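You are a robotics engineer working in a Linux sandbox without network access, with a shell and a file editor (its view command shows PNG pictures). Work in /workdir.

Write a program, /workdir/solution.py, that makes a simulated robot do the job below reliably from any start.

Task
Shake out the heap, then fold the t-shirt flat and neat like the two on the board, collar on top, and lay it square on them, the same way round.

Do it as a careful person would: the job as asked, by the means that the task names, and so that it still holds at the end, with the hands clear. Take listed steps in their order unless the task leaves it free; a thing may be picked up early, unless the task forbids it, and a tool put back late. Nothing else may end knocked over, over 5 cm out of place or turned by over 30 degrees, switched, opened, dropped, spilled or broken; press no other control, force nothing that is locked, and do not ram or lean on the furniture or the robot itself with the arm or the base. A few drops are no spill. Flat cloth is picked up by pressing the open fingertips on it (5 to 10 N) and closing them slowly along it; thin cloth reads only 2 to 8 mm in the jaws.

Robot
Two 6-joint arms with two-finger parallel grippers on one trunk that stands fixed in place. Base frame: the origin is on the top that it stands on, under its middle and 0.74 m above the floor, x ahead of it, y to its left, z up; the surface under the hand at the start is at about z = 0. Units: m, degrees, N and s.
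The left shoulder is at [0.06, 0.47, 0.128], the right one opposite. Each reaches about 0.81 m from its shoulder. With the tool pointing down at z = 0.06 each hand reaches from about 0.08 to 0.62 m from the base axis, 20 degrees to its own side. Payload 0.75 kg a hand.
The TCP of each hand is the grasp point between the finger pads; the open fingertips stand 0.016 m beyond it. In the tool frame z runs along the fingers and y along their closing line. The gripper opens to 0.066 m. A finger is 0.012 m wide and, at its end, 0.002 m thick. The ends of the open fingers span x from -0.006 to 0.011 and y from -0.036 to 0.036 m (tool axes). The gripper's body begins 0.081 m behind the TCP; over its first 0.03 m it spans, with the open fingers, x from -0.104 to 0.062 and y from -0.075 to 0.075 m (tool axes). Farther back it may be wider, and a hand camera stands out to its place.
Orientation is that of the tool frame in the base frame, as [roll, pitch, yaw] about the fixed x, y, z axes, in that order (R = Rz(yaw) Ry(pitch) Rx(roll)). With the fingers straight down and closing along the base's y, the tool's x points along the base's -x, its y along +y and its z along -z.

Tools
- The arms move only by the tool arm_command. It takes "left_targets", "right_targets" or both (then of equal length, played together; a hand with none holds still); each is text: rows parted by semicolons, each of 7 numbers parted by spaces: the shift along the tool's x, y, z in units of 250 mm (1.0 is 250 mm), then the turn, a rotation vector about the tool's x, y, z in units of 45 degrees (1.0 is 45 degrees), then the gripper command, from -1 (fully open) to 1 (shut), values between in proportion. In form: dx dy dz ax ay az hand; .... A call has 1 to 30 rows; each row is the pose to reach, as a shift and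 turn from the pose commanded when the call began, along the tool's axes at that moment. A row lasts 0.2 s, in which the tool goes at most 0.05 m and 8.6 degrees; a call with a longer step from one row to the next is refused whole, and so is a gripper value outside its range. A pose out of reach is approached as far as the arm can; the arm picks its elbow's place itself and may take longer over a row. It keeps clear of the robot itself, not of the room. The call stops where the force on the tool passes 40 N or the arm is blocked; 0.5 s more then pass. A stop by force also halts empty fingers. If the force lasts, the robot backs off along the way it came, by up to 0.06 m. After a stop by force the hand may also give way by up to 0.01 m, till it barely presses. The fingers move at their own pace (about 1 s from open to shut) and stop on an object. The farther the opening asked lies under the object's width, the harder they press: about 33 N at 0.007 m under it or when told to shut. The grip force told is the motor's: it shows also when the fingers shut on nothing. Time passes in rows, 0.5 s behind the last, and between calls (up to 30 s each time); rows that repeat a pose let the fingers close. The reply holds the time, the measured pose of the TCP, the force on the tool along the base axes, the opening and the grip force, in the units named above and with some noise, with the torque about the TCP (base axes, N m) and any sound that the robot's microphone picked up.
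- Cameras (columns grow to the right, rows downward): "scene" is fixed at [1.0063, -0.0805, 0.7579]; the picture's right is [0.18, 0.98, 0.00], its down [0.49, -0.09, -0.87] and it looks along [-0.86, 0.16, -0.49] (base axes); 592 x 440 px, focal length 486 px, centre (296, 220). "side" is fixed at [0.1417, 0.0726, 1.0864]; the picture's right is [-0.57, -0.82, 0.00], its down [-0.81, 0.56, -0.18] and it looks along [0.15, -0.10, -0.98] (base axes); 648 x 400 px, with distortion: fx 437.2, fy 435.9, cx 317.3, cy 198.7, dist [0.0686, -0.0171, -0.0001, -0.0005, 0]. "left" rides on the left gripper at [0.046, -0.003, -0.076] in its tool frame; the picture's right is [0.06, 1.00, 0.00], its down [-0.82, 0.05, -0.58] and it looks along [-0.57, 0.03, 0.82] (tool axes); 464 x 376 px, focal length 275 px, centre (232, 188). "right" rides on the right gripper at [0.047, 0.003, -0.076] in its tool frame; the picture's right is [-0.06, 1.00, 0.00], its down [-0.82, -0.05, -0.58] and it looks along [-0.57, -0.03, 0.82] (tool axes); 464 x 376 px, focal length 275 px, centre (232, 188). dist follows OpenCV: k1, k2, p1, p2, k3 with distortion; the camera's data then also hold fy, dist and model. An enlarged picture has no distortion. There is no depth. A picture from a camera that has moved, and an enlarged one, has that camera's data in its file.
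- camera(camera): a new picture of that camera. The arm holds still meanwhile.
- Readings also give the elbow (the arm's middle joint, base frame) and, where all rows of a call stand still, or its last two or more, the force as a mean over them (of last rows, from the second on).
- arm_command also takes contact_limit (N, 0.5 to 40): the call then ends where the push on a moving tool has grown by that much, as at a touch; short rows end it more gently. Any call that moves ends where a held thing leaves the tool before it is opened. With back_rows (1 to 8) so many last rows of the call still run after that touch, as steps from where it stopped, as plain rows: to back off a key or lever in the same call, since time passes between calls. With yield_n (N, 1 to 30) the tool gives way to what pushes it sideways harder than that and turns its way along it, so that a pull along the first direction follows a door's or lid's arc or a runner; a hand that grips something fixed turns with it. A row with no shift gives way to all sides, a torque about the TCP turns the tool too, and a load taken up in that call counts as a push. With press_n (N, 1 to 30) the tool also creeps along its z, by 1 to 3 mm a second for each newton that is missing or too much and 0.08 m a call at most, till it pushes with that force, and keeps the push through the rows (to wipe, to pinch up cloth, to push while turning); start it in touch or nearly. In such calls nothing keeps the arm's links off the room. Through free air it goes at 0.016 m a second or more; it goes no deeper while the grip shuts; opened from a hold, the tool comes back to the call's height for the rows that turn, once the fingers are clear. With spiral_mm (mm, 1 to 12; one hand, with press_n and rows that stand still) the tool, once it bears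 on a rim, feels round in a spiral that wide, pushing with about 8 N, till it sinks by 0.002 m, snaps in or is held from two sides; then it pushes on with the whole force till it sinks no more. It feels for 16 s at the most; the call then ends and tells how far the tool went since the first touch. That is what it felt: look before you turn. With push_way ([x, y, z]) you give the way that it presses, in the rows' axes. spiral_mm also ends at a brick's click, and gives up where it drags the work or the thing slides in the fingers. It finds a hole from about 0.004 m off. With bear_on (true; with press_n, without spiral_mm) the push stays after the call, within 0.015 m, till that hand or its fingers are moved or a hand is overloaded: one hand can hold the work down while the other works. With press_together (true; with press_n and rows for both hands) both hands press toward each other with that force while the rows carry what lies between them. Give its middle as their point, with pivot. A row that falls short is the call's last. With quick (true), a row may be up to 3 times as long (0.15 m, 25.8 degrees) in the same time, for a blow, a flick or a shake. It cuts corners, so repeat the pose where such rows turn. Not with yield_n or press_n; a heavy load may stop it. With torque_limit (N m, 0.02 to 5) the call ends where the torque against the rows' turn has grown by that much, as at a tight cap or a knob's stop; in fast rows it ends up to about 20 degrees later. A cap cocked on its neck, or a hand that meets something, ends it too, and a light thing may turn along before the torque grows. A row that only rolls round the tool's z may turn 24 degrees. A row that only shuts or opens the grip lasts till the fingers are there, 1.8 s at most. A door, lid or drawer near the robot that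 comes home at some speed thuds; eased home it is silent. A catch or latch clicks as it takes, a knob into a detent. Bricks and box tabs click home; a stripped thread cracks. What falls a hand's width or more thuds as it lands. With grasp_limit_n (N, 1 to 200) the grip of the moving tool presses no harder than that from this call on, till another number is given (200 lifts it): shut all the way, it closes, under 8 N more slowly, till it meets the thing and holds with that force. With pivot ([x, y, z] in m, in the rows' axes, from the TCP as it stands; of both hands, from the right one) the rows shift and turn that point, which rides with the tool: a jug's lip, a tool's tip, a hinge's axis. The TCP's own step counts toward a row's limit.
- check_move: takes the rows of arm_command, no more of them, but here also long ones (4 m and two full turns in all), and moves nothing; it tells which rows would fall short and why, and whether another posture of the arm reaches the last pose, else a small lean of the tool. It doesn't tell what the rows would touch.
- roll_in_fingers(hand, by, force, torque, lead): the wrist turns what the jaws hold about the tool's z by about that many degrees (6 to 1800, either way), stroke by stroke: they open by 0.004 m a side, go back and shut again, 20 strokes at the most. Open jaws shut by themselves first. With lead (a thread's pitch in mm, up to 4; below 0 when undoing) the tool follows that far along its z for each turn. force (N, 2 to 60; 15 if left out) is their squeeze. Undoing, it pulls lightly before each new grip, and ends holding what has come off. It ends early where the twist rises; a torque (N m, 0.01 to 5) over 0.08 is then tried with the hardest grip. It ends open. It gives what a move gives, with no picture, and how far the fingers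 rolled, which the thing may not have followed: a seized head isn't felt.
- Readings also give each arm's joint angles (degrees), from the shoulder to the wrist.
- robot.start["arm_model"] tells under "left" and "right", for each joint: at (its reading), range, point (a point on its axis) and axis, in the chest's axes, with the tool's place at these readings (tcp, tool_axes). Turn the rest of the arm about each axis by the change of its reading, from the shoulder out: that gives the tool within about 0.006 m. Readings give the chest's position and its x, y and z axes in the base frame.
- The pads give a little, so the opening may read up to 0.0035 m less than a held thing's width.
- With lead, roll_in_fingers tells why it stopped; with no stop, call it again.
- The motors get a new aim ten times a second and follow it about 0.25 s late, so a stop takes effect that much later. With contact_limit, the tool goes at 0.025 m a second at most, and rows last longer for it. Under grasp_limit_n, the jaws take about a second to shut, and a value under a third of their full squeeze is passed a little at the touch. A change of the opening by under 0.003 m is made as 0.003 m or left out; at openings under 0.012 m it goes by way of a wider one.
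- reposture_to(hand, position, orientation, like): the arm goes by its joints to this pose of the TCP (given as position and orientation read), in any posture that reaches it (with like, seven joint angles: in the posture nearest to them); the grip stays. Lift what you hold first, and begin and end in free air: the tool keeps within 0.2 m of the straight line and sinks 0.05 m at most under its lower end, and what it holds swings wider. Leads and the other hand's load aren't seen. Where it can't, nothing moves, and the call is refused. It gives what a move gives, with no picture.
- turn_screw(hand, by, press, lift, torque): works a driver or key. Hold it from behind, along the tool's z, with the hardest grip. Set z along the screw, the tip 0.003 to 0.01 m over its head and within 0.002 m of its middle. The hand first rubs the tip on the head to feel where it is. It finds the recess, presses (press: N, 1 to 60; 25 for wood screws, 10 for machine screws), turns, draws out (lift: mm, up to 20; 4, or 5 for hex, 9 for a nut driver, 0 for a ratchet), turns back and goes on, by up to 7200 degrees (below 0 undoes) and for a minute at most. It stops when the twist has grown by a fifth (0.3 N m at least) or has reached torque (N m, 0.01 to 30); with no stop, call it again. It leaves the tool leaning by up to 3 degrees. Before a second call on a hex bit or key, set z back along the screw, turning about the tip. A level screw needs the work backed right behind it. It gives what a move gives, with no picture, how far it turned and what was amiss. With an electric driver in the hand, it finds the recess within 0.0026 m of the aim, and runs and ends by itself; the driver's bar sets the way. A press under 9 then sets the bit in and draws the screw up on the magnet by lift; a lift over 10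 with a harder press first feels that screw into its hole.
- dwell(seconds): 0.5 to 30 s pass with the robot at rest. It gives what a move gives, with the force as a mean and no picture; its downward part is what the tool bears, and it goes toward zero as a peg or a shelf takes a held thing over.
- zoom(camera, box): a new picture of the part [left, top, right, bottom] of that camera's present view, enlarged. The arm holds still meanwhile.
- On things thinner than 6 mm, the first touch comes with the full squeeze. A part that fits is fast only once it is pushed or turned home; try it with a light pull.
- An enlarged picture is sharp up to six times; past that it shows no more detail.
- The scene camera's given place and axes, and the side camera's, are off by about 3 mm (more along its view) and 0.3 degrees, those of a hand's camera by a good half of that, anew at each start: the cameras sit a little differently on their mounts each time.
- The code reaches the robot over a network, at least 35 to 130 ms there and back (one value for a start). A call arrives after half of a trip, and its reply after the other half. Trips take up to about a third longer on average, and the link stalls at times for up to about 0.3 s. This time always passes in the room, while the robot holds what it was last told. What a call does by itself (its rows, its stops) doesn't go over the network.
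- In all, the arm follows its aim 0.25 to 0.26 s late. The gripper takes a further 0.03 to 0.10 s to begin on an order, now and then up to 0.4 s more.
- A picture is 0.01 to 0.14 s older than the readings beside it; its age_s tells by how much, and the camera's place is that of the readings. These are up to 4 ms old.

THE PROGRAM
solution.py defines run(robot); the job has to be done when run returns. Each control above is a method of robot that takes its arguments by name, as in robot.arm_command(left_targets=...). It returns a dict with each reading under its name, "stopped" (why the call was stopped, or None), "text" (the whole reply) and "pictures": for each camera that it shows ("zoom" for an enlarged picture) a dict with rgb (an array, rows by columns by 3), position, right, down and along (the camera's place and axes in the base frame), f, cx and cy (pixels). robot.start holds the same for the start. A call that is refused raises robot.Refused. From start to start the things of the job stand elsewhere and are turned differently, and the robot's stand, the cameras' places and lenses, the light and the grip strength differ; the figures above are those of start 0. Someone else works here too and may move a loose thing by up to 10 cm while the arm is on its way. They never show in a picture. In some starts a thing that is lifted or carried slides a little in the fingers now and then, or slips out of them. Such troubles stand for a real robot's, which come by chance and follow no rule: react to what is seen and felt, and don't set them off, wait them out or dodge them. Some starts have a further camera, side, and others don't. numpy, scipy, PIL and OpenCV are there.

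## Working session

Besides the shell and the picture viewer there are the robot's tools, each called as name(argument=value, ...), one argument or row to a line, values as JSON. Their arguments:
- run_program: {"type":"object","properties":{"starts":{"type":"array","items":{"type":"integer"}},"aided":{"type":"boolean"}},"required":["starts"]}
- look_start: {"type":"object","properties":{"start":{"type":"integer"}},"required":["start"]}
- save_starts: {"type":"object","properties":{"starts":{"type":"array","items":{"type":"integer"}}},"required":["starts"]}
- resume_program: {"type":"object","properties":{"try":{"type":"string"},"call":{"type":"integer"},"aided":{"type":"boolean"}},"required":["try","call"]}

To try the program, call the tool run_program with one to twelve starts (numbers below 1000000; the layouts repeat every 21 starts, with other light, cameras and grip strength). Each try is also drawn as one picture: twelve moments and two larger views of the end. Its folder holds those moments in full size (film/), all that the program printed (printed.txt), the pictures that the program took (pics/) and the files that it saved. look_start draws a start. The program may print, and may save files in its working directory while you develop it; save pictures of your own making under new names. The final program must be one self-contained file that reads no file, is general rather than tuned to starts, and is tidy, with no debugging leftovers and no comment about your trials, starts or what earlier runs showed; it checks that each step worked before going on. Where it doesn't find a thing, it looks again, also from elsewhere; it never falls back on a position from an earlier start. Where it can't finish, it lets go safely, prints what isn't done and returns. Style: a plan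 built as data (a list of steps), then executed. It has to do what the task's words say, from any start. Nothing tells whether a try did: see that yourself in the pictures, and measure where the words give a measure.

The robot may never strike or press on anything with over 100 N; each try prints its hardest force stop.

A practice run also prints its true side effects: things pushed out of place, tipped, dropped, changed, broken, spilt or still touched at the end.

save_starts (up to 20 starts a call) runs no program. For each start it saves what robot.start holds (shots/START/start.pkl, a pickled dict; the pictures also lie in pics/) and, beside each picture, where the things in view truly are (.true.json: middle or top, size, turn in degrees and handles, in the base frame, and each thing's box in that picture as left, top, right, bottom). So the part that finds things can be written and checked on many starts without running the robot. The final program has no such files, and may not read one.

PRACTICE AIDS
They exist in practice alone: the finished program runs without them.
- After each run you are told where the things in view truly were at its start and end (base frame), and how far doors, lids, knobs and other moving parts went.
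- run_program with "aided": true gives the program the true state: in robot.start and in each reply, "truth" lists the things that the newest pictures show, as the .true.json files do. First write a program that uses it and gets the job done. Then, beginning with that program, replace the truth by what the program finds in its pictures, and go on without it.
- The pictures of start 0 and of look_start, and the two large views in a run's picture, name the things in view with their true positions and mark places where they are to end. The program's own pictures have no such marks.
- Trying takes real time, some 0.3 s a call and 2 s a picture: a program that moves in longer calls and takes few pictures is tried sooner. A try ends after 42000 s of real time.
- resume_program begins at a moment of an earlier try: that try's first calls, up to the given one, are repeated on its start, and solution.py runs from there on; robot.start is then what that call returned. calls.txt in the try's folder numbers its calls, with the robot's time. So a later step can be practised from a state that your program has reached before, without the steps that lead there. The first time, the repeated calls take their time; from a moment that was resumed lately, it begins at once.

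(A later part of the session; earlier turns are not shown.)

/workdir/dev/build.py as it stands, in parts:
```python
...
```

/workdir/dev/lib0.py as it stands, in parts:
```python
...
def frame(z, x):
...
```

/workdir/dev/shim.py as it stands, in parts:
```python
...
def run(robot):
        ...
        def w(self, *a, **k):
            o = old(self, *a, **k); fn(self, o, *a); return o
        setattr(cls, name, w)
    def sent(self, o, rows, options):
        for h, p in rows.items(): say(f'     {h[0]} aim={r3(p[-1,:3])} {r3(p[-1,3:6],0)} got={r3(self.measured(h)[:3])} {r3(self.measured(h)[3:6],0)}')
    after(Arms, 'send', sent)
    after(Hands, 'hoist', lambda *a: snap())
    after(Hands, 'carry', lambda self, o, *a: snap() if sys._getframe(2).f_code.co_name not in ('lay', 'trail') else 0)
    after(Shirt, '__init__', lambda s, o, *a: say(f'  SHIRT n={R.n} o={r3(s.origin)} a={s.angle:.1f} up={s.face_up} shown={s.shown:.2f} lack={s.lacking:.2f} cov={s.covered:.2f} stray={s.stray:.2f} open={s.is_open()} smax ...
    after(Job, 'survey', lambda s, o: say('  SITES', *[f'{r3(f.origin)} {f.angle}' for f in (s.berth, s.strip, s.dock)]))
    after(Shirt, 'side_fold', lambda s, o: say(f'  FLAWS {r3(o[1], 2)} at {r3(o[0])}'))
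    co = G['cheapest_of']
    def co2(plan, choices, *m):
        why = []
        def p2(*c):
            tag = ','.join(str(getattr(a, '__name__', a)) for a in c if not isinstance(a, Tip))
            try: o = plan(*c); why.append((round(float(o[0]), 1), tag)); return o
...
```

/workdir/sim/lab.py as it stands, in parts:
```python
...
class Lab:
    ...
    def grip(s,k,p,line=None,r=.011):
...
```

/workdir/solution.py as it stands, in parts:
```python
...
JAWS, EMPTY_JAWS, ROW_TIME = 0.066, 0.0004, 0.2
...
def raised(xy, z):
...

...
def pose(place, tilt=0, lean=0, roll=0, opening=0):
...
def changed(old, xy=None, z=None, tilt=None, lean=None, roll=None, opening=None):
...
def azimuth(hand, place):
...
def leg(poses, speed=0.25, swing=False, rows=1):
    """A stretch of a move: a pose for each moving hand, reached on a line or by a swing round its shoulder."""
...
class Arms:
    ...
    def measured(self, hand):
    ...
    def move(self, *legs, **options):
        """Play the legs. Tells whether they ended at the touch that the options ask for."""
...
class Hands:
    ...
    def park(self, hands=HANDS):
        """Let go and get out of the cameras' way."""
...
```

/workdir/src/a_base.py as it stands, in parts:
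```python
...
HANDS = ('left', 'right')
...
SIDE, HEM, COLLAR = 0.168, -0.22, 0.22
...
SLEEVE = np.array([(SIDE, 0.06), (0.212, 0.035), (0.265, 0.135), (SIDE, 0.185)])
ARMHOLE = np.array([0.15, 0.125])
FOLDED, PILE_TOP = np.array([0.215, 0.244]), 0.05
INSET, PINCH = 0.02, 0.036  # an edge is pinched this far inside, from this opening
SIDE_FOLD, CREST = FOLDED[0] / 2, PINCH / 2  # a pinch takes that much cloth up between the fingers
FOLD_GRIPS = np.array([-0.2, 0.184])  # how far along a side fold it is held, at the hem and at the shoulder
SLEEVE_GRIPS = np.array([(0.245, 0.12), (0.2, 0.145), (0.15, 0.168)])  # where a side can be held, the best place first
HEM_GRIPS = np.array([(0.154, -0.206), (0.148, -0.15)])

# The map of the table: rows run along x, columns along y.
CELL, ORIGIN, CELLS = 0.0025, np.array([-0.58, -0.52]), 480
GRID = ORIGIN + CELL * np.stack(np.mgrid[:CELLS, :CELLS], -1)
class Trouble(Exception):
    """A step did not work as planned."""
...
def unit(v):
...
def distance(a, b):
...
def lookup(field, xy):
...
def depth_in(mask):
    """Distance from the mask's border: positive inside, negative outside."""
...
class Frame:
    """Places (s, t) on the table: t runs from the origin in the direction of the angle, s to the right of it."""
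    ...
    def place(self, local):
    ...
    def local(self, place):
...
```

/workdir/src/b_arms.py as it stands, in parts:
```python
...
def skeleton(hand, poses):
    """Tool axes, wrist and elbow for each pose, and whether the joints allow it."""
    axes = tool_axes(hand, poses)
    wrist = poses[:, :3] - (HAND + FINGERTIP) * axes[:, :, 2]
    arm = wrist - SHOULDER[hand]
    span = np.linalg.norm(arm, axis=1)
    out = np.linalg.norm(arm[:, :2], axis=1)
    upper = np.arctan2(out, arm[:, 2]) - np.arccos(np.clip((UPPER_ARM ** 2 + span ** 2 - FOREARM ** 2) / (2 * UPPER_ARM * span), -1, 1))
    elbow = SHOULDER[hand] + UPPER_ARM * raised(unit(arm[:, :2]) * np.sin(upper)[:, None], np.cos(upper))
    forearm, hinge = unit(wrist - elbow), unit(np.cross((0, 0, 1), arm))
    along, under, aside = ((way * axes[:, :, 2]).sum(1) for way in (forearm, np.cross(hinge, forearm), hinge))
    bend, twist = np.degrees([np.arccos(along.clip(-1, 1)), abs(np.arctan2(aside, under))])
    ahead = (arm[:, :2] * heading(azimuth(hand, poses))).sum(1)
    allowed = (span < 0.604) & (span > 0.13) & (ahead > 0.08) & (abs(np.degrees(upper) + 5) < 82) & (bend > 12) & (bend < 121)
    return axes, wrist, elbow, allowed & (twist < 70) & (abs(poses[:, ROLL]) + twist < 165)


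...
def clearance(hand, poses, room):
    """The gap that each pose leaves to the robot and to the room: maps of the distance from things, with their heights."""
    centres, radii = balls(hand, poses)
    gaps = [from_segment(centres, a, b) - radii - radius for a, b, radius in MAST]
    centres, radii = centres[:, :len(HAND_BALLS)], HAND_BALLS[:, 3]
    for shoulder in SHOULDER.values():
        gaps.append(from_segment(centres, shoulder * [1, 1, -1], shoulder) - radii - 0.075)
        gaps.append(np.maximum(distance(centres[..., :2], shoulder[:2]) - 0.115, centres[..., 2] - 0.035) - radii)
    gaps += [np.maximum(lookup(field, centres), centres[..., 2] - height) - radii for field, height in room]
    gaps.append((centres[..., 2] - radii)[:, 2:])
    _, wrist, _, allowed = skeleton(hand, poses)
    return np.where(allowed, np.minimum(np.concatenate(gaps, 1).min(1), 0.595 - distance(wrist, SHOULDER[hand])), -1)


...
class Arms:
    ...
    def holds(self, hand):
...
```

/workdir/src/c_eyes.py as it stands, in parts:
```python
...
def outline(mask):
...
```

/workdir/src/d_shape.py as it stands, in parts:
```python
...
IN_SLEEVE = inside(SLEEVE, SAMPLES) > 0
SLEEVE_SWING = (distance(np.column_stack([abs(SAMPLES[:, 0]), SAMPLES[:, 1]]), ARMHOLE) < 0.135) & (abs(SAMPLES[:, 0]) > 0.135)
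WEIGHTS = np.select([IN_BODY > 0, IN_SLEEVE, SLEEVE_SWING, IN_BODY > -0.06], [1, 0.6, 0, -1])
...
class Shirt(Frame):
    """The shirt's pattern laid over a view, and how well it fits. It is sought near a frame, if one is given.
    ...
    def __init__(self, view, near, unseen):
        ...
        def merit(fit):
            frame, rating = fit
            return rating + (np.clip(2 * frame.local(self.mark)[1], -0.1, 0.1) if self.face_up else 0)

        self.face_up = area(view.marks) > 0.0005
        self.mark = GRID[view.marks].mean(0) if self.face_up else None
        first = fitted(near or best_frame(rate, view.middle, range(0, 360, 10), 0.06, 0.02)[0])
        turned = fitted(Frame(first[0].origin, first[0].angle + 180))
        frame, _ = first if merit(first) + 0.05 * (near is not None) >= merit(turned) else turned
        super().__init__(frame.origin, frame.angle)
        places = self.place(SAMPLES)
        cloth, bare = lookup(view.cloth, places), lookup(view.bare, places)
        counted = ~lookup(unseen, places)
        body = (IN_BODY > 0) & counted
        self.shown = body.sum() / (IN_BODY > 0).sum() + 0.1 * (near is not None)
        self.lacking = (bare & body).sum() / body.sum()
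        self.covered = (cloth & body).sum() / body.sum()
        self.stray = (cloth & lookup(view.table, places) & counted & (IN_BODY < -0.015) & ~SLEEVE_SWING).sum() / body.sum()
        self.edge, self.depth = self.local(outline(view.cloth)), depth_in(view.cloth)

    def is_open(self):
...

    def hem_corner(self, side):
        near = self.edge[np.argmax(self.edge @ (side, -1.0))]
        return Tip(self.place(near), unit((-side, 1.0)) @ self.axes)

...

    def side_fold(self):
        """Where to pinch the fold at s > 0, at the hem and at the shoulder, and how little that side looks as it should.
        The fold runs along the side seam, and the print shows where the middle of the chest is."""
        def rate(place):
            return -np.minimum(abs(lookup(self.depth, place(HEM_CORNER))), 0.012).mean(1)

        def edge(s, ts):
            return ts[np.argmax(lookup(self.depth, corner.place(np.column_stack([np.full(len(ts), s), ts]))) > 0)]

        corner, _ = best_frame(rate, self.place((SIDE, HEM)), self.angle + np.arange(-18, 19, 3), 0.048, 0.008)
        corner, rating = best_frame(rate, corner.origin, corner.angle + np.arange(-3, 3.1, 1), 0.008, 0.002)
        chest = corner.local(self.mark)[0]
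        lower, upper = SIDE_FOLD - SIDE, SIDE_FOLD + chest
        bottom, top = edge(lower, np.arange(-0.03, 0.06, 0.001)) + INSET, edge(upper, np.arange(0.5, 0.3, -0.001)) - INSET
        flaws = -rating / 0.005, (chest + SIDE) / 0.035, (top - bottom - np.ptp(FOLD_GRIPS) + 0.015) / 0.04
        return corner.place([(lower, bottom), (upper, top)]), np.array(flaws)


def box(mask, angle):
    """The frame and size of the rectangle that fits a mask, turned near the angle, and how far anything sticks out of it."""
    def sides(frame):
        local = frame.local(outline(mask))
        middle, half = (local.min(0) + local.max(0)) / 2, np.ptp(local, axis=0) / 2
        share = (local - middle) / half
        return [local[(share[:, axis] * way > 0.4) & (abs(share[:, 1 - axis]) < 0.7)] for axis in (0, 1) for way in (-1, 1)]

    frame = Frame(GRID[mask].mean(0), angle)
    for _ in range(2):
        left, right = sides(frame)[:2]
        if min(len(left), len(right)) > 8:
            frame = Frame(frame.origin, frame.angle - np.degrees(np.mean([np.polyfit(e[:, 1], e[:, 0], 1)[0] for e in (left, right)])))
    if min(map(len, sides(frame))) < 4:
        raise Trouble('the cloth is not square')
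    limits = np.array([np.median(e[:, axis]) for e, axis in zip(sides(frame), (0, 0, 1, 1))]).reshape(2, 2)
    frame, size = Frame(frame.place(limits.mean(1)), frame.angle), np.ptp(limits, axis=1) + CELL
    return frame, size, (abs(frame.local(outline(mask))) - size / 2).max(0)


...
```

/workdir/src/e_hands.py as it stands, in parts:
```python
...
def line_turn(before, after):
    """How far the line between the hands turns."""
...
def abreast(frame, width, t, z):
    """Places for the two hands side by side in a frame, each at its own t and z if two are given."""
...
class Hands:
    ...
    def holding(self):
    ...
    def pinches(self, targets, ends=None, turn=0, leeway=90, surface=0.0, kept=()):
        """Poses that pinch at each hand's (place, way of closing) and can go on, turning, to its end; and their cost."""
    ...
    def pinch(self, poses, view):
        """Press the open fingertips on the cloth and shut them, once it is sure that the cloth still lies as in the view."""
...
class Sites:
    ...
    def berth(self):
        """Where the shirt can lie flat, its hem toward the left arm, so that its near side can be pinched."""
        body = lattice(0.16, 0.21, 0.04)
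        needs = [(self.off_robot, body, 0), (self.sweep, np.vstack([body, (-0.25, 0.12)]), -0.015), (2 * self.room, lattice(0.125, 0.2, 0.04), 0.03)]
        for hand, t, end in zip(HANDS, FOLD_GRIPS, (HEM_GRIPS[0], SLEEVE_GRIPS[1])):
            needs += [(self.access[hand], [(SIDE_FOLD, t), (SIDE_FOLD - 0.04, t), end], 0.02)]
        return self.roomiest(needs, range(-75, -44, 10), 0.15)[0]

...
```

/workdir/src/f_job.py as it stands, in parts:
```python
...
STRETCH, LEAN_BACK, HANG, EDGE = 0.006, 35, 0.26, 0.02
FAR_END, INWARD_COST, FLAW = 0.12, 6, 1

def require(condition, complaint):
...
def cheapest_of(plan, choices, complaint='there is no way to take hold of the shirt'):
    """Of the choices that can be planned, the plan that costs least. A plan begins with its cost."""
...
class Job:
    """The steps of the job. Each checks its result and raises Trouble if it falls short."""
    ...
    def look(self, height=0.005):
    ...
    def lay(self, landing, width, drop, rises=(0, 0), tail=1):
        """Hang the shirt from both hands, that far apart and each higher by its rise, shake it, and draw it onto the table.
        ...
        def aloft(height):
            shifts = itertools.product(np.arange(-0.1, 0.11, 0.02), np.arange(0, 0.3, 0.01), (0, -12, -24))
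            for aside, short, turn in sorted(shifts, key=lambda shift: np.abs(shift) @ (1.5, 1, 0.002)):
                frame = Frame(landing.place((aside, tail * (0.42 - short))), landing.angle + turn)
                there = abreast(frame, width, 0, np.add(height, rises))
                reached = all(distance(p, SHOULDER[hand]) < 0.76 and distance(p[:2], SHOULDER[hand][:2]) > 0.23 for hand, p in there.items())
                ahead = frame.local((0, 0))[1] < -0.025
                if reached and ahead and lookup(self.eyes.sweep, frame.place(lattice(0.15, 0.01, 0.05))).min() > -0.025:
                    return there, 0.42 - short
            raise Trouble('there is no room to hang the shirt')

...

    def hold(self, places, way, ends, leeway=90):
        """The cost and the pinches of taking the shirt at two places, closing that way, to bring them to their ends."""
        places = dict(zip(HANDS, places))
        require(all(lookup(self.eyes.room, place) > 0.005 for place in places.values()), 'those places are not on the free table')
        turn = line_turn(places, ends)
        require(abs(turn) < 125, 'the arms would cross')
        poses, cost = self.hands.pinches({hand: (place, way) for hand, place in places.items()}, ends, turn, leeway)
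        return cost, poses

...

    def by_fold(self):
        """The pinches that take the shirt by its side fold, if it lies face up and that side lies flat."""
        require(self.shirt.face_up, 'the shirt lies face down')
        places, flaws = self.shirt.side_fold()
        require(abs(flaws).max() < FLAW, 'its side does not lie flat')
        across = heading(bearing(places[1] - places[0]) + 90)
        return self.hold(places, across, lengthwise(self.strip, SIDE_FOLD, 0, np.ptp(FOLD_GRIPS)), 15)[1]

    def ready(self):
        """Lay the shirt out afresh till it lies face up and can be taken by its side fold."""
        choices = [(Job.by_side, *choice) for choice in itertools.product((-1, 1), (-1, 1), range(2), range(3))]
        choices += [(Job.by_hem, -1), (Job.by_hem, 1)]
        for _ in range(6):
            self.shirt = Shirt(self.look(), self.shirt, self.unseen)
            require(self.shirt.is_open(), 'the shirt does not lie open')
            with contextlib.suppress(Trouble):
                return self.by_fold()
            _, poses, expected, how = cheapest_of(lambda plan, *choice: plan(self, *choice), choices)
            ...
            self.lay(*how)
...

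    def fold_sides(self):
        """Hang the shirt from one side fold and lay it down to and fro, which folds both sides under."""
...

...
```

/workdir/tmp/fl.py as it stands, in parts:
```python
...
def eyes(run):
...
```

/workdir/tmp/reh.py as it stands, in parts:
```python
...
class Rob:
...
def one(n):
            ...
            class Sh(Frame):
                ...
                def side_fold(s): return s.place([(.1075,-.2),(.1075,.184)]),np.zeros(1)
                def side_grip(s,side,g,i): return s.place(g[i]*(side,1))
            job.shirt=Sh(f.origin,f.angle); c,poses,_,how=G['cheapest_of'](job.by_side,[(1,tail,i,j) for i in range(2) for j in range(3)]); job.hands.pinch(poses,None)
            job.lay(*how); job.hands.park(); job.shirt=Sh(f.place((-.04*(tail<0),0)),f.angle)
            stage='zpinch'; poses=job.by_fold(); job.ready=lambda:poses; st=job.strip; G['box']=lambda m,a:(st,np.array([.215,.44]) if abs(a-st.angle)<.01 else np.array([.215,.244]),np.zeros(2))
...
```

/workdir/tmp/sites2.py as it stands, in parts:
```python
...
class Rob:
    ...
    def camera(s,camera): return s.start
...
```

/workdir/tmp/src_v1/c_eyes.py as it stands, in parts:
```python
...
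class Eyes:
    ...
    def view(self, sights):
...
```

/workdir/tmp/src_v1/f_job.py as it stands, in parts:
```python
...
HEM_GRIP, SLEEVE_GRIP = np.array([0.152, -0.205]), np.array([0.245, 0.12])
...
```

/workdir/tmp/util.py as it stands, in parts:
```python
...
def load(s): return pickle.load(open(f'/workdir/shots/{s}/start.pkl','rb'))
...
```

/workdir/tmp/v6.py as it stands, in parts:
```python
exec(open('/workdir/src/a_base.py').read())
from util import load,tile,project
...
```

View /workdir/tmp/o.png

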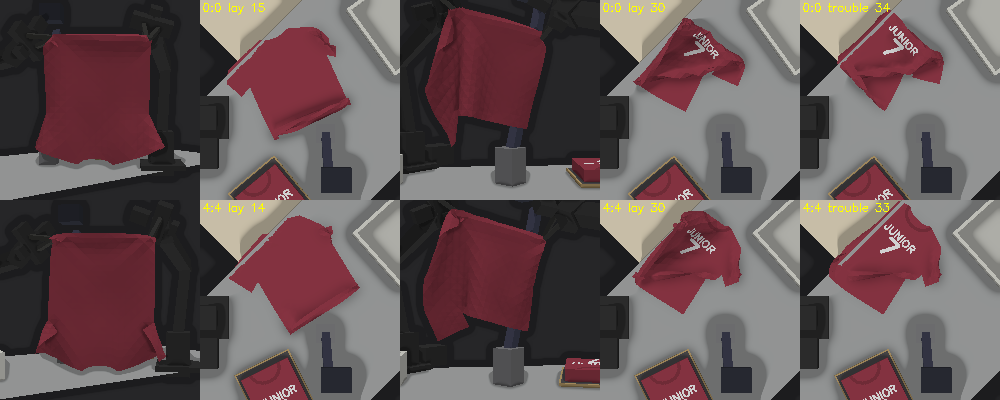

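```bash
cd /workdir; python - <<'E'
s=open('src/a_base.py').read()
a=s.index("SLEEVE_GRIPS = "); b=s.index("# The map of the table")
s=s[:a]+"""HEM_GRIP, CUFF_GRIP, SHOULDER_GRIP = np.array([(0.154, -0.206), (0.245, 0.12), (0.15, 0.168)])

"""+s[b:]
open('src/a_base.py','w').write(s)

s=open('src/d_shape.py').read()
a=s.index("    def hem_corner(self, side):"); b=s.index("    def side_fold(self):")
s=s[:a]+'''    def grip(self, side, pattern, within):
        """The place to pinch on one side for a grip of the pattern, if the cloth's edge lies within that distance of it."""
        wanted = pattern * (side, 1)
        rim = self.local(GRID[abs(self.depth - INSET + 0.004) < 0.002])
        outward = 0 if pattern is SHOULDER_GRIP else 0.7 * rim @ unit(wanted * (1, 0.75))
        best = rim[np.argmin(distance(rim, wanted) - outward)]
        if distance(best, wanted) > within:
            raise Trouble('the edge of the shirt is not there')
        return self.place(best)

'''+s[b:]
s=s.replace("ARMHOLE) < 0.135)","(0.15, 0.125)) < 0.135)")
s=s.replace("        self.edge, self.depth = self.local(outline(view.cloth)), depth_in(view.cloth)","        self.depth = depth_in(view.cloth)")
open('src/d_shape.py','w').write(s)
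s=open('src/a_base.py').read().replace("ARMHOLE = np.array([0.15, 0.125])\n",""); open('src/a_base.py','w').write(s)

s=open('src/e_hands.py').read()
s=s.replace("(HEM_GRIPS[0], SLEEVE_GRIPS[1])","(HEM_GRIP, SHOULDER_GRIP)")
open('src/e_hands.py','w').write(s)

s=open('src/f_job.py').read()
a=s.index("    def hold(self, places"); b=s.index("    def by_fold(self):")
s=s[:a]+'''    def hold(self, places, way, ends, leeway=90, kept=()):
        """The cost and the pinches of taking the shirt at each hand's place, closing that way, to bring them to their ends."""
        require(all(lookup(self.eyes.room, place) > 0.005 for place in places.values()), 'those places are not on the free table')
        turn = line_turn({hand: self.arms.aim[hand] for hand in kept} | places, ends)
        require(abs(turn) < 125, 'the arms would cross')
        poses, cost = self.hands.pinches({hand: (place, way) for hand, place in places.items()}, ends, turn, leeway, kept=kept)
        return cost, poses

    def by_side(self, side, upper, kept=()):
        """Plan to take one side by the hem and an upper grip, and to lay the shirt out so that the other ends flat by the mast."""
        grips = zip(HANDS, (HEM_GRIP, upper), (0.08, 0.025 if upper is CUFF_GRIP else 0.05))
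        places = {hand: self.shirt.grip(side, pattern, within) for hand, pattern, within in grips if hand not in kept}
        s, t = np.transpose([HEM_GRIP, upper])
        landing = Frame(self.berth.place((-FAR_END, t.mean())), self.berth.angle + 90)
        cost, poses = self.hold(places, self.shirt.axes[0], abreast(landing, np.ptp(t), 0, 0), kept=kept)
        cost += 15 * (self.shirt.face_up == (side > 0)) + CUFF_COST * (upper is CUFF_GRIP)
        return cost, poses, self.berth, (landing, np.ptp(t), s[0] + SLEEVE[:, 0].max(), s - s[0], -1)

    def by_hem(self, side):
        """Plan to lay the shirt out from its hem, with the corner on that side in the left hand."""
        width = 2 * HEM_GRIP[0]
        landing = self.sites.landing(width)
        places = {hand: self.shirt.grip(corner, HEM_GRIP, 0.08) for hand, corner in zip(HANDS, (side, -side))}
        cost, poses = self.hold(places, self.shirt.axes[1], abreast(landing, width, 0, 0))
        return cost + 30 + 3 * (self.shirt.face_up == (side < 0)), poses, Frame(landing.place((0, 0.17)), landing.angle), (landing, width, 0.43)

    def by_held_cuff(self):
        """Plan to lay the shirt out from the side whose cuff the right hand still holds."""
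        left, right = (self.shirt.local(self.arms.aim[hand][:2]) for hand in HANDS)
        side = np.sign(right[0])
        require(len(self.hands.holding()) == 2 and distance(right, CUFF_GRIP * (side, 1)) < 0.14, 'no cuff is held')
        return self.by_side(side, CUFF_GRIP, HANDS if distance(left, HEM_GRIP * (side, 1)) < 0.15 else ['right'])

'''+s[b:]
s=s.replace("return self.hold(places, across, lengthwise","return self.hold(dict(zip(HANDS, places)), across, lengthwise")
a=s.index("    def ready(self):"); b=s.index("    def fold_sides(self):")
s=s[:a]+'''    def lay_afresh(self, plan):
        _, poses, expected, how = plan
        if poses:
            self.hands.pinch(poses, self.view)
        self.lay(*how)
        self.shirt = expected

    def ready(self):
        """Lay the shirt out afresh till it lies face up and can be taken by its side fold."""
        choices = [(Job.by_side, *choice) for choice in itertools.product((-1, 1), (SHOULDER_GRIP, CUFF_GRIP))]
        choices += [(Job.by_hem, -1), (Job.by_hem, 1)]
        plan = None
        with contextlib.suppress(Trouble):
            plan = self.by_held_cuff()
        for _ in range(6):
            if plan:
                self.lay_afresh(plan)
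            self.shirt = Shirt(self.look(), self.shirt, self.unseen)
            require(self.shirt.is_open(), 'the shirt does not lie open')
            with contextlib.suppress(Trouble):
                return self.by_fold()
            plan = cheapest_of(lambda way, *choice: way(self, *choice), choices)
        raise Trouble('the shirt does not come to lie face up')

'''+s[b:]
s=s.replace("FAR_END, INWARD_COST, FLAW = 0.12, 6, 1","FAR_END, CUFF_COST, FLAW = 0.12, 2, 1")
open('src/f_job.py','w').write(s)
E
grep -n "hem_corner\|sleeve_tip\|side_grip\|_GRIPS\b\|\.edge\b" src/*.py dev/shim.py | cut -c1-120
sed -i 's/ smax={s.edge\[:,0\].max():.3f}//' dev/shim.py
cd sim; python h.py 3 3 flat 0:0 1:1 3:3 4:4 2:2 6:5 10:6 12:7 ghost=2 WHY=1 | cut -c1-400
```

```text
src/a_base.py:33:FOLD_GRIPS = np.array([-0.2, 0.184])  # how far along a side fold it is held, at the hem and at the sho
src/d_shape.py:98:        flaws = -rating / 0.005, (chest + SIDE) / 0.035, (top - bottom - np.ptp(FOLD_GRIPS) + 0.015) /
src/e_hands.py:22:    return abreast(Frame(frame.place((s, FOLD_GRIPS.mean())), frame.angle + 90), span, 0, z)
src/e_hands.py:196:        for hand, t, end in zip(HANDS, FOLD_GRIPS, (HEM_GRIP, SHOULDER_GRIP)):
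src/e_hands.py:204:        for hand, s, t in zip(HANDS, (-0.09, 0.09), FOLD_GRIPS):
src/f_job.py:179:        return self.hold(dict(zip(HANDS, places)), across, lengthwise(self.strip, SIDE_FOLD, 0, np.ptp(
src/f_job.py:208:        span = max(distance(self.arms.aim['left'][:3], self.arms.aim['right'][:3]), np.ptp(FOLD_GRIPS))
dev/shim.py:55:    after(Shirt, '__init__', lambda s, o, *a: say(f'  SHIRT n={R.n} o={r3(s.origin)} a={s.angle:.1f} up={
0:0 t=52 awake=32 calls=39 wall=9 [[(4, 34.2), (5, 35.0)], [(2, 3.1), (4, 32.0)], '!the sides are not folded in neatly', 'size [0.186 0.424]'] []
1:1 t=36 awake=22 calls=29 wall=6 [[(2, 0.4), (3, 3.9)], '!the sides are not folded in neatly', 'size [0.185 0.424]'] []
3:3 t=49 awake=30 calls=35 wall=8 [[(0, 17.5), (1, 19.0), (2, 12.1), (5, 42.1)], 'fold:not lie flat [ 1.   0.3 -0.9]', [(2, 15.4), (3, 17.5)], [(0, 22.0), (2, 0.5), (3, 2.8), (4, 36.1)], 'TROUBLE the shirt does not lie open @fold_sides:207/ready:199/soft:22/require:10'] []
4:4 t=51 awake=32 calls=38 wall=8 ['fold: would cross [0.3 0.2 0.2]', [(4, 36.7), (5, 31.5)], [(2, 4.2), (4, 31.8)], '!the sides are not folded in neatly', 'size [0.183 0.424]'] []
2:2 t=35 awake=24 calls=29 wall=6 [[(2, 3.2), (3, 4.4), (4, 33.5)], '!the sides are not folded in neatly', 'size [0.188 0.428]'] [(3.1, 'JOINT JUMP right [ 65.  20.  80. -32.  53.  51.] [ 64.  53.  28. -31.  66.  46.]')]
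6:5 t=20 awake=13 calls=20 wall=4 ['!the sides are not folded in neatly', 'size [0.166 0.422]'] []
10:6 t=22 awake=15 calls=20 wall=5 ['!the sides are not folded in neatly', 'size [0.188 0.425]'] []
12:7 t=23 awake=13 calls=20 wall=5 ['fold:not lie flat [ 1.2  0.2 -1. ]', [(0, 3.4), (1, 4.3)], 'TROUBLE the shirt was moved @fold_sides:207/pinch:74'] [(4.1, 'JOINT JUMP left [-47.  13.  79.   0.  89.  93.] [-47.  48.  24.   0. 108. 115.]'), (18.7, 'JOINT JUMP right [ 59.  44.  32.  -0.  84. -66.] [ 59.  13.  80.  -0.  70. -56.]')]
```

View /workdir/tmp/o.png

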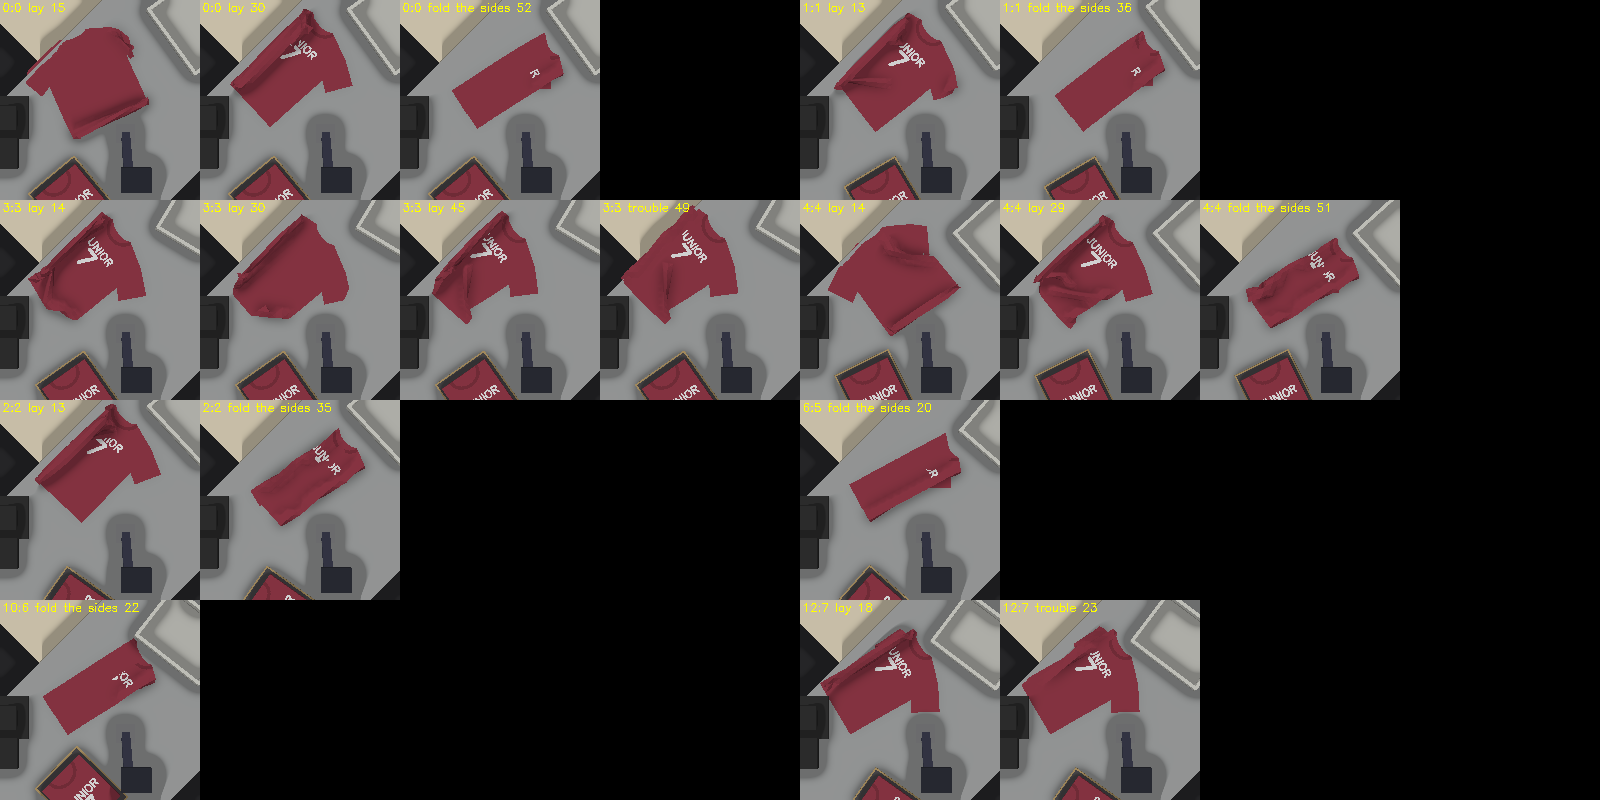

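```bash
cd /workdir; python - <<'E'
s=open('src/d_shape.py').read()
old=s[s.index("        chest = corner.local(self.mark)[0]"):s.index("def box(mask, angle):")]
new='''        s = SIDE_FOLD - SIDE
        bottom, top = edge(s, np.arange(-0.03, 0.06, 0.001)) + INSET, edge(s, np.arange(0.5, 0.3, -0.001)) - INSET
        flaws = -rating / 0.005, (corner.local(self.mark)[0] + SIDE - 0.01) / 0.04, (top - bottom - np.ptp(FOLD_GRIPS) + 0.015) / 0.04
        return corner.place([(s, bottom), (s, top)]), np.array(flaws)


'''
s=s.replace(old,new).replace("The fold runs along the side seam, and the print shows where the middle of the chest is.","The fold runs along the side seam. The print shows whether the chest lies where it should.")
open('src/d_shape.py','w').write(s)
s=open('tmp/reh.py').read()
s=s.replace("def side_grip(s,side,g,i): return s.place(g[i]*(side,1))","def grip(s,side,g,i): return s.place(g*(side,1))")
s=s.replace("c,poses,_,how=G['cheapest_of'](job.by_side,[(1,tail,i,j) for i in range(2) for j in range(3)])","c,poses,_,how=job.by_side(1,G['CUFF_GRIP' if tail>0 else 'SHOULDER_GRIP'])")
s=s.replace("job.lay(*how);","ho=job.hands.hoist; job.hands.hoist=lambda p:(out.append(f\"s{f.local(p['right'][:2])[0]:.2f}\"),ho(p)); job.lay(*how); del job.hands.hoist;").replace("-.04*(tail<0)","-.05")
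open('tmp/reh.py','w').write(s)
E
cd tmp; python reh.py | sed 's/\[[^|]*\] a/ a/g' | cut -c1-150
```

```text
0 s0.23 | ok -8r: a9 54s | s0.22 | ok -8r: a9 53s
1 s0.19 | ok -8r: a1 52s | s0.20 | ok -8r: a1 52s
2 s0.23 | ok -8r: a-0 53s | s0.23 | ok -8r: a-0 52s
3 s0.20 | ok -8r: a4 52s | s0.20 | ok -8r: a4 52s
4 s0.21 | ok -6r: a-0 54s | s0.22 | ok -6r: a-0 54s
5 s0.21 | ok -8l: a-0 53s | s0.20 | ok -8l: a-0 52s
6 s0.21 | ok -1l: a8 54s | s0.20 | ok -1l: a8 53s
7 s0.21 | ok -7l: a0 54s | s0.21 | ok -7l: a0 54s
8 s0.22 | ok 2 a8 53s | s0.22 | ok -1l: a8 53s
9 s0.21 | ok -2r: a-0 54s | s0.22 | ok -2r: a-0 54s
10 s0.22 | ok -5l: a7 55s | s0.21 | ok -5l: a7 54s
11 s0.21 | ok -1r: a10 54s | s0.20 | ok -1r: a10 54s
12 s0.22 | ok -8r: a-0 55s | s0.22 | ok -8r: a-0 54s
13 s0.23 | ok -8r: a5 54s | s0.23 | ok -8r: a5 54s
14 s0.24 | ok 2 a-0 53s | s0.24 | ok 2 a-0 53s
15 s0.21 | ok 3 a13 53s | s0.21 | ok -0l: a13 52s
16 s0.22 | ok -6r: a-7 53s | s0.21 | ok -6r: a-7 53s
17 s0.20 | ok -1r: a-0 54s | s0.19 | ok -1r: a-0 54s
18 s0.23 | ok -8l: a0 59s | s0.24 | ok -4l: a0 55s
19 s0.20 | ok -3r: a0 55s | s0.20 | ok 2 a0 55s
20 s0.21 | ok -2r: a5 54s | s0.20 | ok -2r: a5 54s
```

```bash
cd /workdir; sed -i 's/frame.local((0, 0))\[1\] < -0.025/frame.local((0, 0))[1] < -0.035/' src/f_job.py; cd sim; time python h.py 1 3 heap 0:0 1:1 3:2 4:3 2:4 6:5 10:6 12:7 ghost=2 HEAP_TOP=0.035 PX=150 | sed "s/\[([0-9.]*, 'JOINT.*//" | cut -c1-250
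```

```text
0:0 t=121 awake=90 calls=76 wall=16 ['TROUBLE a move fell short @fold_sides:207/ready:197/lay_afresh:184/pinch:72/move:180/send:208'] 
1:1 t=124 awake=111 calls=71 wall=16 ['size [0.195 0.421]'] 
3:2 t=14 awake=10 calls=15 wall=3 ['TROUBLE a move fell short @shake_out:92/regrip:105/pinch:72/move:180/send:208'] [(13.4, "SHORT ('left', 'the arm is stretched') row 1/4 [ 0.19 -0.07  0.18] [-0.  0. -1.]")]
4:3 t=68 awake=52 calls=47 wall=9 ['TROUBLE the shirt does not lie open @fold_sides:207/ready:199/soft:22/require:10'] 
2:4 t=32 awake=26 calls=23 wall=4 ['TROUBLE a move was stopped: force @spread:131/regrip:105/pinch:77/move:180/send:208'] [(17.2, 'overstretch'), (31.0, 'FORCE STOP right')]
6:5 t=101 awake=77 calls=68 wall=14 ['!the sides are not folded in neatly', 'size [0.169 0.422]'] []
10:6 t=53 awake=49 calls=33 wall=8 ['TROUBLE a move fell short @spread:131/regrip:105/pinch:72/move:180/send:208'] 
12:7 t=89 awake=84 calls=50 wall=13 ['TROUBLE the shirt does not open @spread:138'] []
real	0m47.292s
user	1m22.389s
sys	0m0.747s
```

View /workdir/tmp/o.png

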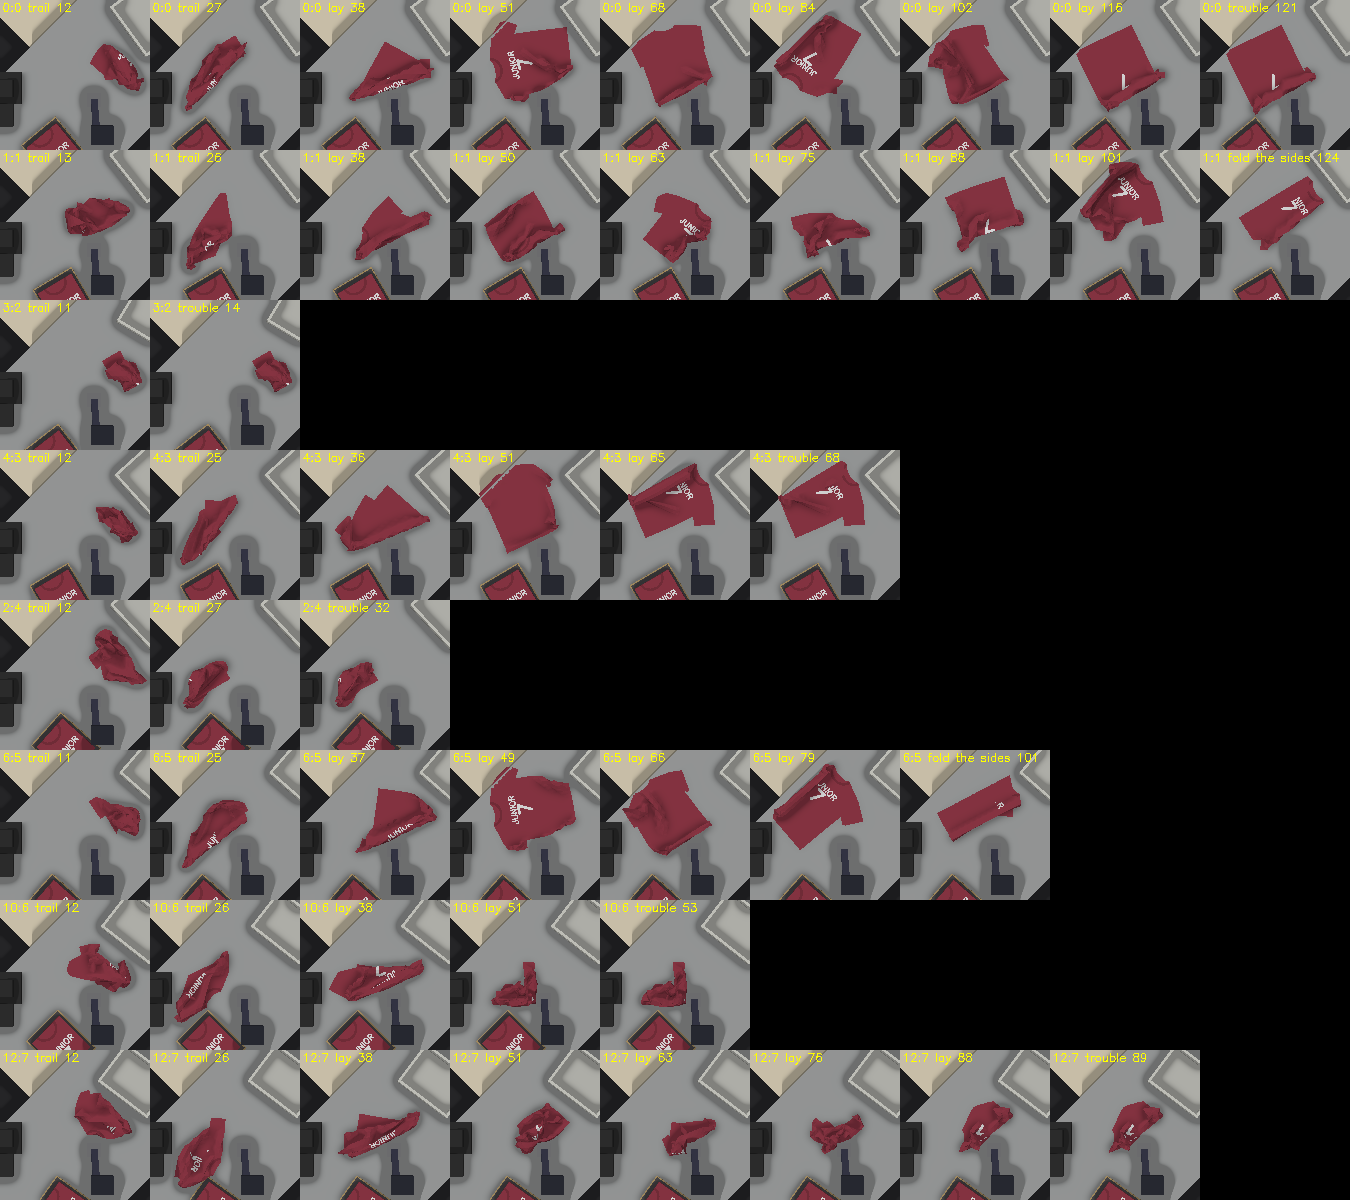

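```bash
cd /workdir; python - <<'E'
s=open('src/b_arms.py').read()
s=s.replace("(span < 0.604)","(span < 0.598)").replace("0.595 - distance(wrist","0.592 - distance(wrist")
open('src/b_arms.py','w').write(s)
s=open('src/d_shape.py').read()
s=s.replace("np.clip(2 * frame.local(self.mark)[1], -0.1, 0.1)","np.clip(3 * frame.local(self.mark)[1], -0.15, 0.15)").replace("0.05 * (near is not None) >=","0.15 * (near is not None) >=").replace("+ 0.1 * (near is not None)","+ 0.2 * (near is not None)")
open('src/d_shape.py','w').write(s)
E
cd tmp; python reh.py | grep -c FAIL; cd ../sim; time python h.py 3 6 flat 6:5 2:5 0:5 4:5 | sed "s/\[([0-9.]*, 'JOINT.*//" | cut -c1-350
```

```text
0
6:5 t=45 awake=35 calls=34 wall=10 ['!the sides are not folded in neatly', 'size [0.18  0.424]', '!the shirt is not folded square', 'size [0.236 0.242]', "{'ok': False, 'edges': [-41, 46, -12, -31], 'size': [0.301, 0.224], 'neck': [-0.1, 0.058], 'up': False, 'fill': np.float64(0.74), 'top': 0.11}"] []
2:5 t=56 awake=45 calls=36 wall=14 ['size [0.198 0.426]', '!the shirt is not folded square', 'size [0.237 0.215]', "{'ok': False, 'edges': [-4, 61, -22, -18], 'size': [0.281, 0.248], 'neck': [-0.001, 0.083], 'up': True, 'fill': np.float64(0.72), 'top': 0.097}"] []
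0:5 t=45 awake=34 calls=34 wall=14 ['size [0.195 0.427]', '!the shirt is not folded square', 'size [0.223 0.182]', "{'ok': False, 'edges': [-53, -40, -7, -5], 'size': [0.227, 0.245], 'neck': [-0.16, -0.005], 'up': False, 'fill': np.float64(0.67), 'top': 0.107}"] []
4:5 t=46 awake=35 calls=34 wall=11 ['size [0.194 0.424]', 'size [0.22  0.256]', "{'ok': False, 'edges': [-33, 29, 16, 27], 'size': [0.276, 0.255], 'neck': [-0.075, 0.089], 'up': False, 'fill': np.float64(0.68), 'top': 0.121}"] []
real	0m25.182s
user	0m48.495s
sys	0m0.367s
```

View /workdir/tmp/o.png

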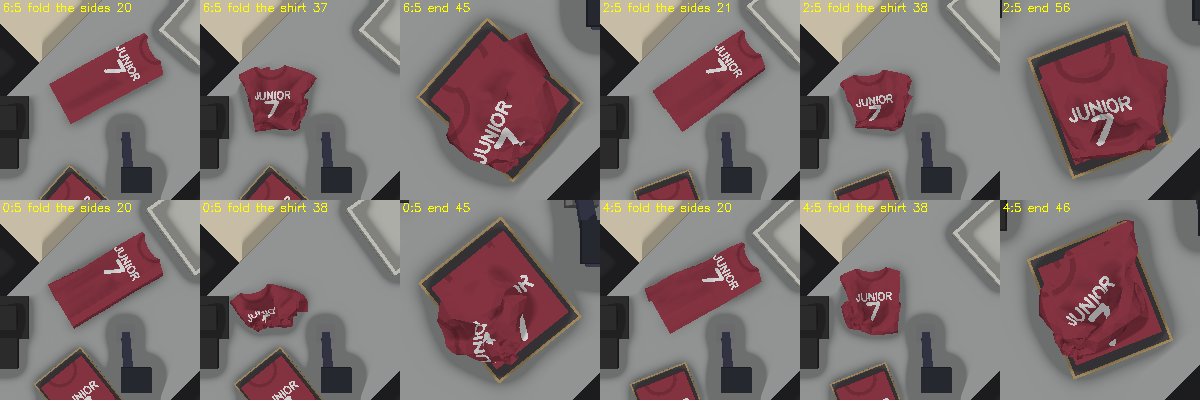

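```bash
cd /workdir; python - <<'E'
import json,glob
for t in json.load(open(sorted(glob.glob('shots/1/pics/*scene*.true.json'))[0])) if True else []:
    print(str(t)[:420])
E
```

```text
time_s
things
```

```bash
cd /workdir; python - <<'E'
import json,glob
for t in json.load(open(sorted(glob.glob('shots/1/pics/*scene*.true.json'))[0]))['things']:
    print(str(t)[:380])
E
grep -h "^START" runs/008_start7/log.txt | cut -c1-330; ls runs/008_start7 | head -20
```

```text
{'name': 'junior t-shirt', 'centre': [0.027, -0.199, 0.035], 'corners': [[0.078, -0.29, 0.006], [0.143, -0.176, 0.01], [-0.005, -0.112, 0.01], [-0.097, -0.228, 0.004]], 'top_z': 0.127, 'own_corners': [[-0.033, -0.253, 0.002], [0.008, -0.186, 0.001], [0.109, -0.256, 0.001], [-0.067, -0.19, 0.003]], 'lies_open': 0.17, 'neck': [0.13, -0.172, 0.002], 'box': [144, 250, 216, 324]}
{'name': 'shirt tub', 'centre': [0.446, -0.274, 0.045], 'size': [0.31, 0.235, 0.09], 'yaw': 38.0, 'tilt': 0, 'foot_top_z': [0.0, 0.09], 'box': [36, 338, 264, 440]}
START {'name': 'junior t-shirt', 'centre': [-0.041, -0.155, 0.035], 'corners': [[-0.009, -0.242, 0.01], [0.083, -0.126, 0.004], [-0.092, -0.064, 0.006], [-0.157, -0.178, 0.01]], 'top_z': 0.126, 'own_corners': [[0.019, -0.101, 0.002], [-0.022, -0.167, 0.001], [-0.123, -0.097, 0.001], [0.053, -0.164, 0.003]], 'lies_open': 0.17, 'n
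START {'name': 'shirt tub', 'centre': [0.371, -0.277, 0.045], 'size': [0.31, 0.235, 0.09], 'yaw': 50.0, 'tilt': 0, 'foot_top_z': [0.0, 0.09]}
calls.txt
film
film.png
log.txt
pics
printed.txt
solution.py
```

```bash
cd /workdir; python - <<'E'
import json,glob
seen=set()
for f in sorted(glob.glob('shots/[2356]/pics/*.true.json')):
    for t in json.load(open(f))['things']:
        if 'tub' not in t['name'] and 'own_corners' not in t and (f[6],t['name']) not in seen: seen.add((f[6],t['name'])); print(f[6:7],str(t)[:260])
E
```

```text
(no output)
```

```bash
cd /workdir; grep -rh "board" shots/*/pics/*.true.json -l | head -3; python - <<'E'
import json,glob
seen={}
for f in sorted(glob.glob('shots/*/pics/*.true.json'))+sorted(glob.glob('start0/pics/*.json')):
    for t in json.load(open(f)).get('things',[]):
        seen.setdefault(t['name'],(f,t))
for k,(f,t) in seen.items(): print(f,str(t)[:250])
E
grep -n "board\|pile" dev/e4.py | head -5
```

```text
shots/0/pics/000_left.true.json {'name': 'junior t-shirt', 'centre': [-0.008, -0.164, 0.035], 'corners': [[0.043, -0.254, 0.006], [0.108, -0.141, 0.01], [-0.041, -0.076, 0.01], [-0.132, -0.192, 0.004]], 'top_z': 0.127, 'own_corners': [[-0.068, -0.217, 0.002], [-0.027, -0.151, 0.001
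shots/0/pics/000_left.true.json {'name': 'shirt tub', 'centre': [0.428, -0.277, 0.045], 'size': [0.31, 0.235, 0.09], 'yaw': 36.0, 'tilt': 0, 'foot_top_z': [0.0, 0.09]}
```

```bash
cd /workdir; grep -rl "board" runs/*/pics/*.json runs/*/*.txt 2>/dev/null | head -4; f=$(grep -rl "board" runs/*/pics/*.json | head -1); [ -n "$f" ] && python -c "
import json,sys
for t in json.load(open('$f'))['things']: print(str(t)[:260])"; grep -rh "board" runs/*/*.txt | head -3 | cut -c1-600
```

```text
runs/006_start0/log.txt
runs/006_start1/log.txt
runs/006_start12/log.txt
runs/006_start14/log.txt
   TRUTH {'name': 'shirt board', 'centre': [-0.298, 0.138, 0.005], 'size': [0.24, 0.29, 0.009], 'yaw': -62.0, 'tilt': 0, 'foot_top_z': [0.0, 0.009]}
   TRUTH {'name': 'shirt board', 'centre': [-0.298, 0.138, 0.005], 'size': [0.24, 0.29, 0.009], 'yaw': -62.0, 'tilt': 0, 'foot_top_z': [0.0, 0.009]}
   TRUTH {'name': 'shirt board', 'centre': [-0.298, 0.138, 0.005], 'size': [0.24, 0.29, 0.009], 'yaw': -62.0, 'tilt': 0, 'foot_top_z': [0.0, 0.009]}
```

```bash
cd /workdir; for s in 0 1; do grep -h "TRUTH" runs/006_start$s/log.txt | grep -v "own_corners\|tub" | sort | uniq -c | sort -rn | head -4 | cut -c1-330; done; ls runs | tr '\n' ' ' | cut -c1-400
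```

```text
      3    TRUTH {'name': 'shirt board', 'centre': [-0.298, 0.138, 0.005], 'size': [0.24, 0.29, 0.009], 'yaw': -62.0, 'tilt': 0, 'foot_top_z': [0.0, 0.009]}
      3    TRUTH {'name': 'folded junior t-shirt', 'centre': [-0.302, 0.139, 0.019], 'size': [0.215, 0.244, 0.021], 'yaw': -62.0, 'tilt': 0, 'foot_top_z': [0.009, 0.03]}
      3    TRUTH {'name': 'folded junior t-shirt', 'centre': [-0.298, 0.138, 0.04], 'size': [0.215, 0.244, 0.021], 'yaw': -61.0, 'tilt': 0, 'foot_top_z': [0.03, 0.05]}
      4    TRUTH {'name': 'shirt board', 'centre': [-0.215, 0.144, 0.005], 'size': [0.24, 0.29, 0.009], 'yaw': -38.0, 'tilt': 0, 'foot_top_z': [0.0, 0.009]}
      4    TRUTH {'name': 'folded junior t-shirt', 'centre': [-0.219, 0.144, 0.019], 'size': [0.215, 0.244, 0.021], 'yaw': -38.0, 'tilt': 0, 'foot_top_z': [0.009, 0.03]}
      4    TRUTH {'name': 'folded junior t-shirt', 'centre': [-0.215, 0.145, 0.04], 'size': [0.215, 0.244, 0.021], 'yaw': -37.0, 'tilt': 0, 'foot_top_z': [0.03, 0.05]}
004_start9 005_start0 005_start1 005_start10 005_start12 005_start18 005_start2 005_start20 005_start24 005_start3 005_start4 005_start6 005_start9 006_start0 006_start1 006_start12 006_start14 006_start16 006_start17 006_start18 006_start20 006_start22 006_start4 006_start8 006_start9 007_start0 007_start1 007_start2 007_start3 008_start0 008_start1 008_start2 008_start21 008_start22 008_start23 
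```

```bash
cd /workdir; cat > dev/e5.py <<'E'


def run(robot):
    job = Job(robot); A = job.arms
    def tr(tag):
        r = robot.camera(camera='left')
        T = {(t['name'][:7] + str(round(t['centre'][2], 2))): t for t in r['truth'] if 'own_corners' not in t and 'tub' not in t['name']}
        print(tag, [(t['centre'], t['yaw']) for t in T.values()], A.reading['left_contact_force'], A.measured('left')[:3].round(3))
        return T
    job.hands.park()
    g = np.array([-0.25, 0.15]); spot = Frame(g, azimuth('left', g)).place((0, -0.2))
    look = {'left': pose(raised(spot, 0.27), tilt=-8, opening=JAWS)}
    A.move(leg(look, 0.5, swing=True)); T = tr('first')
    b = [t for t in T.values() if t['size'][2] < 0.01][0]; F = Frame(b['centre'][:2], b['yaw'] + 90)
    kind = {-38: 'push', -53: 'drag'}.get(int(b['yaw']), 'margin' if b['yaw'] < -56 else 'drag'); print(kind)
    way = F.axes[1]
    place, z = {'push': (F.place((0, -0.175)), 0), 'drag': (F.place((0, 0)), 0.05), 'margin': (F.place((0, 0.135)), 0.009)}[kind]
    p = job.hands.pinches({'left': (place, F.axes[0])}, leeway=0, surface=z)[0]['left']
    at = lambda d, h: {'left': changed(p, xy=place + d * way, z=z + h)}
    A.move(leg(at(0, 0.15), 0.5, swing=True), leg(at(0, 0.03), 0.3))
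    A.move(leg(at(0, 0.006), 0.1), leg(at(0, 0.006), rows=3), press_n=3 if kind == 'push' else 7); tr('down')
    h = A.aim['left'][Z] - z
    try:
        if kind == 'push':
            A.move(leg(at(0, h + 0.002)), leg(at(0.08, h + 0.002), 0.05), contact_limit=20)
        else:
            A.move(leg(at(0.05, h), 0.05), press_n=7)
    except Trouble as e: print(e)
    print(A.reading['stopped']); tr('moved')
    A.move(leg({'left': changed(A.aim['left'], z=0.2)}), leg(look, 0.5)); tr('end')
E
python dev/build.py final; cat dev/e5.py >> solution.py
```

```text
1174 lines
```

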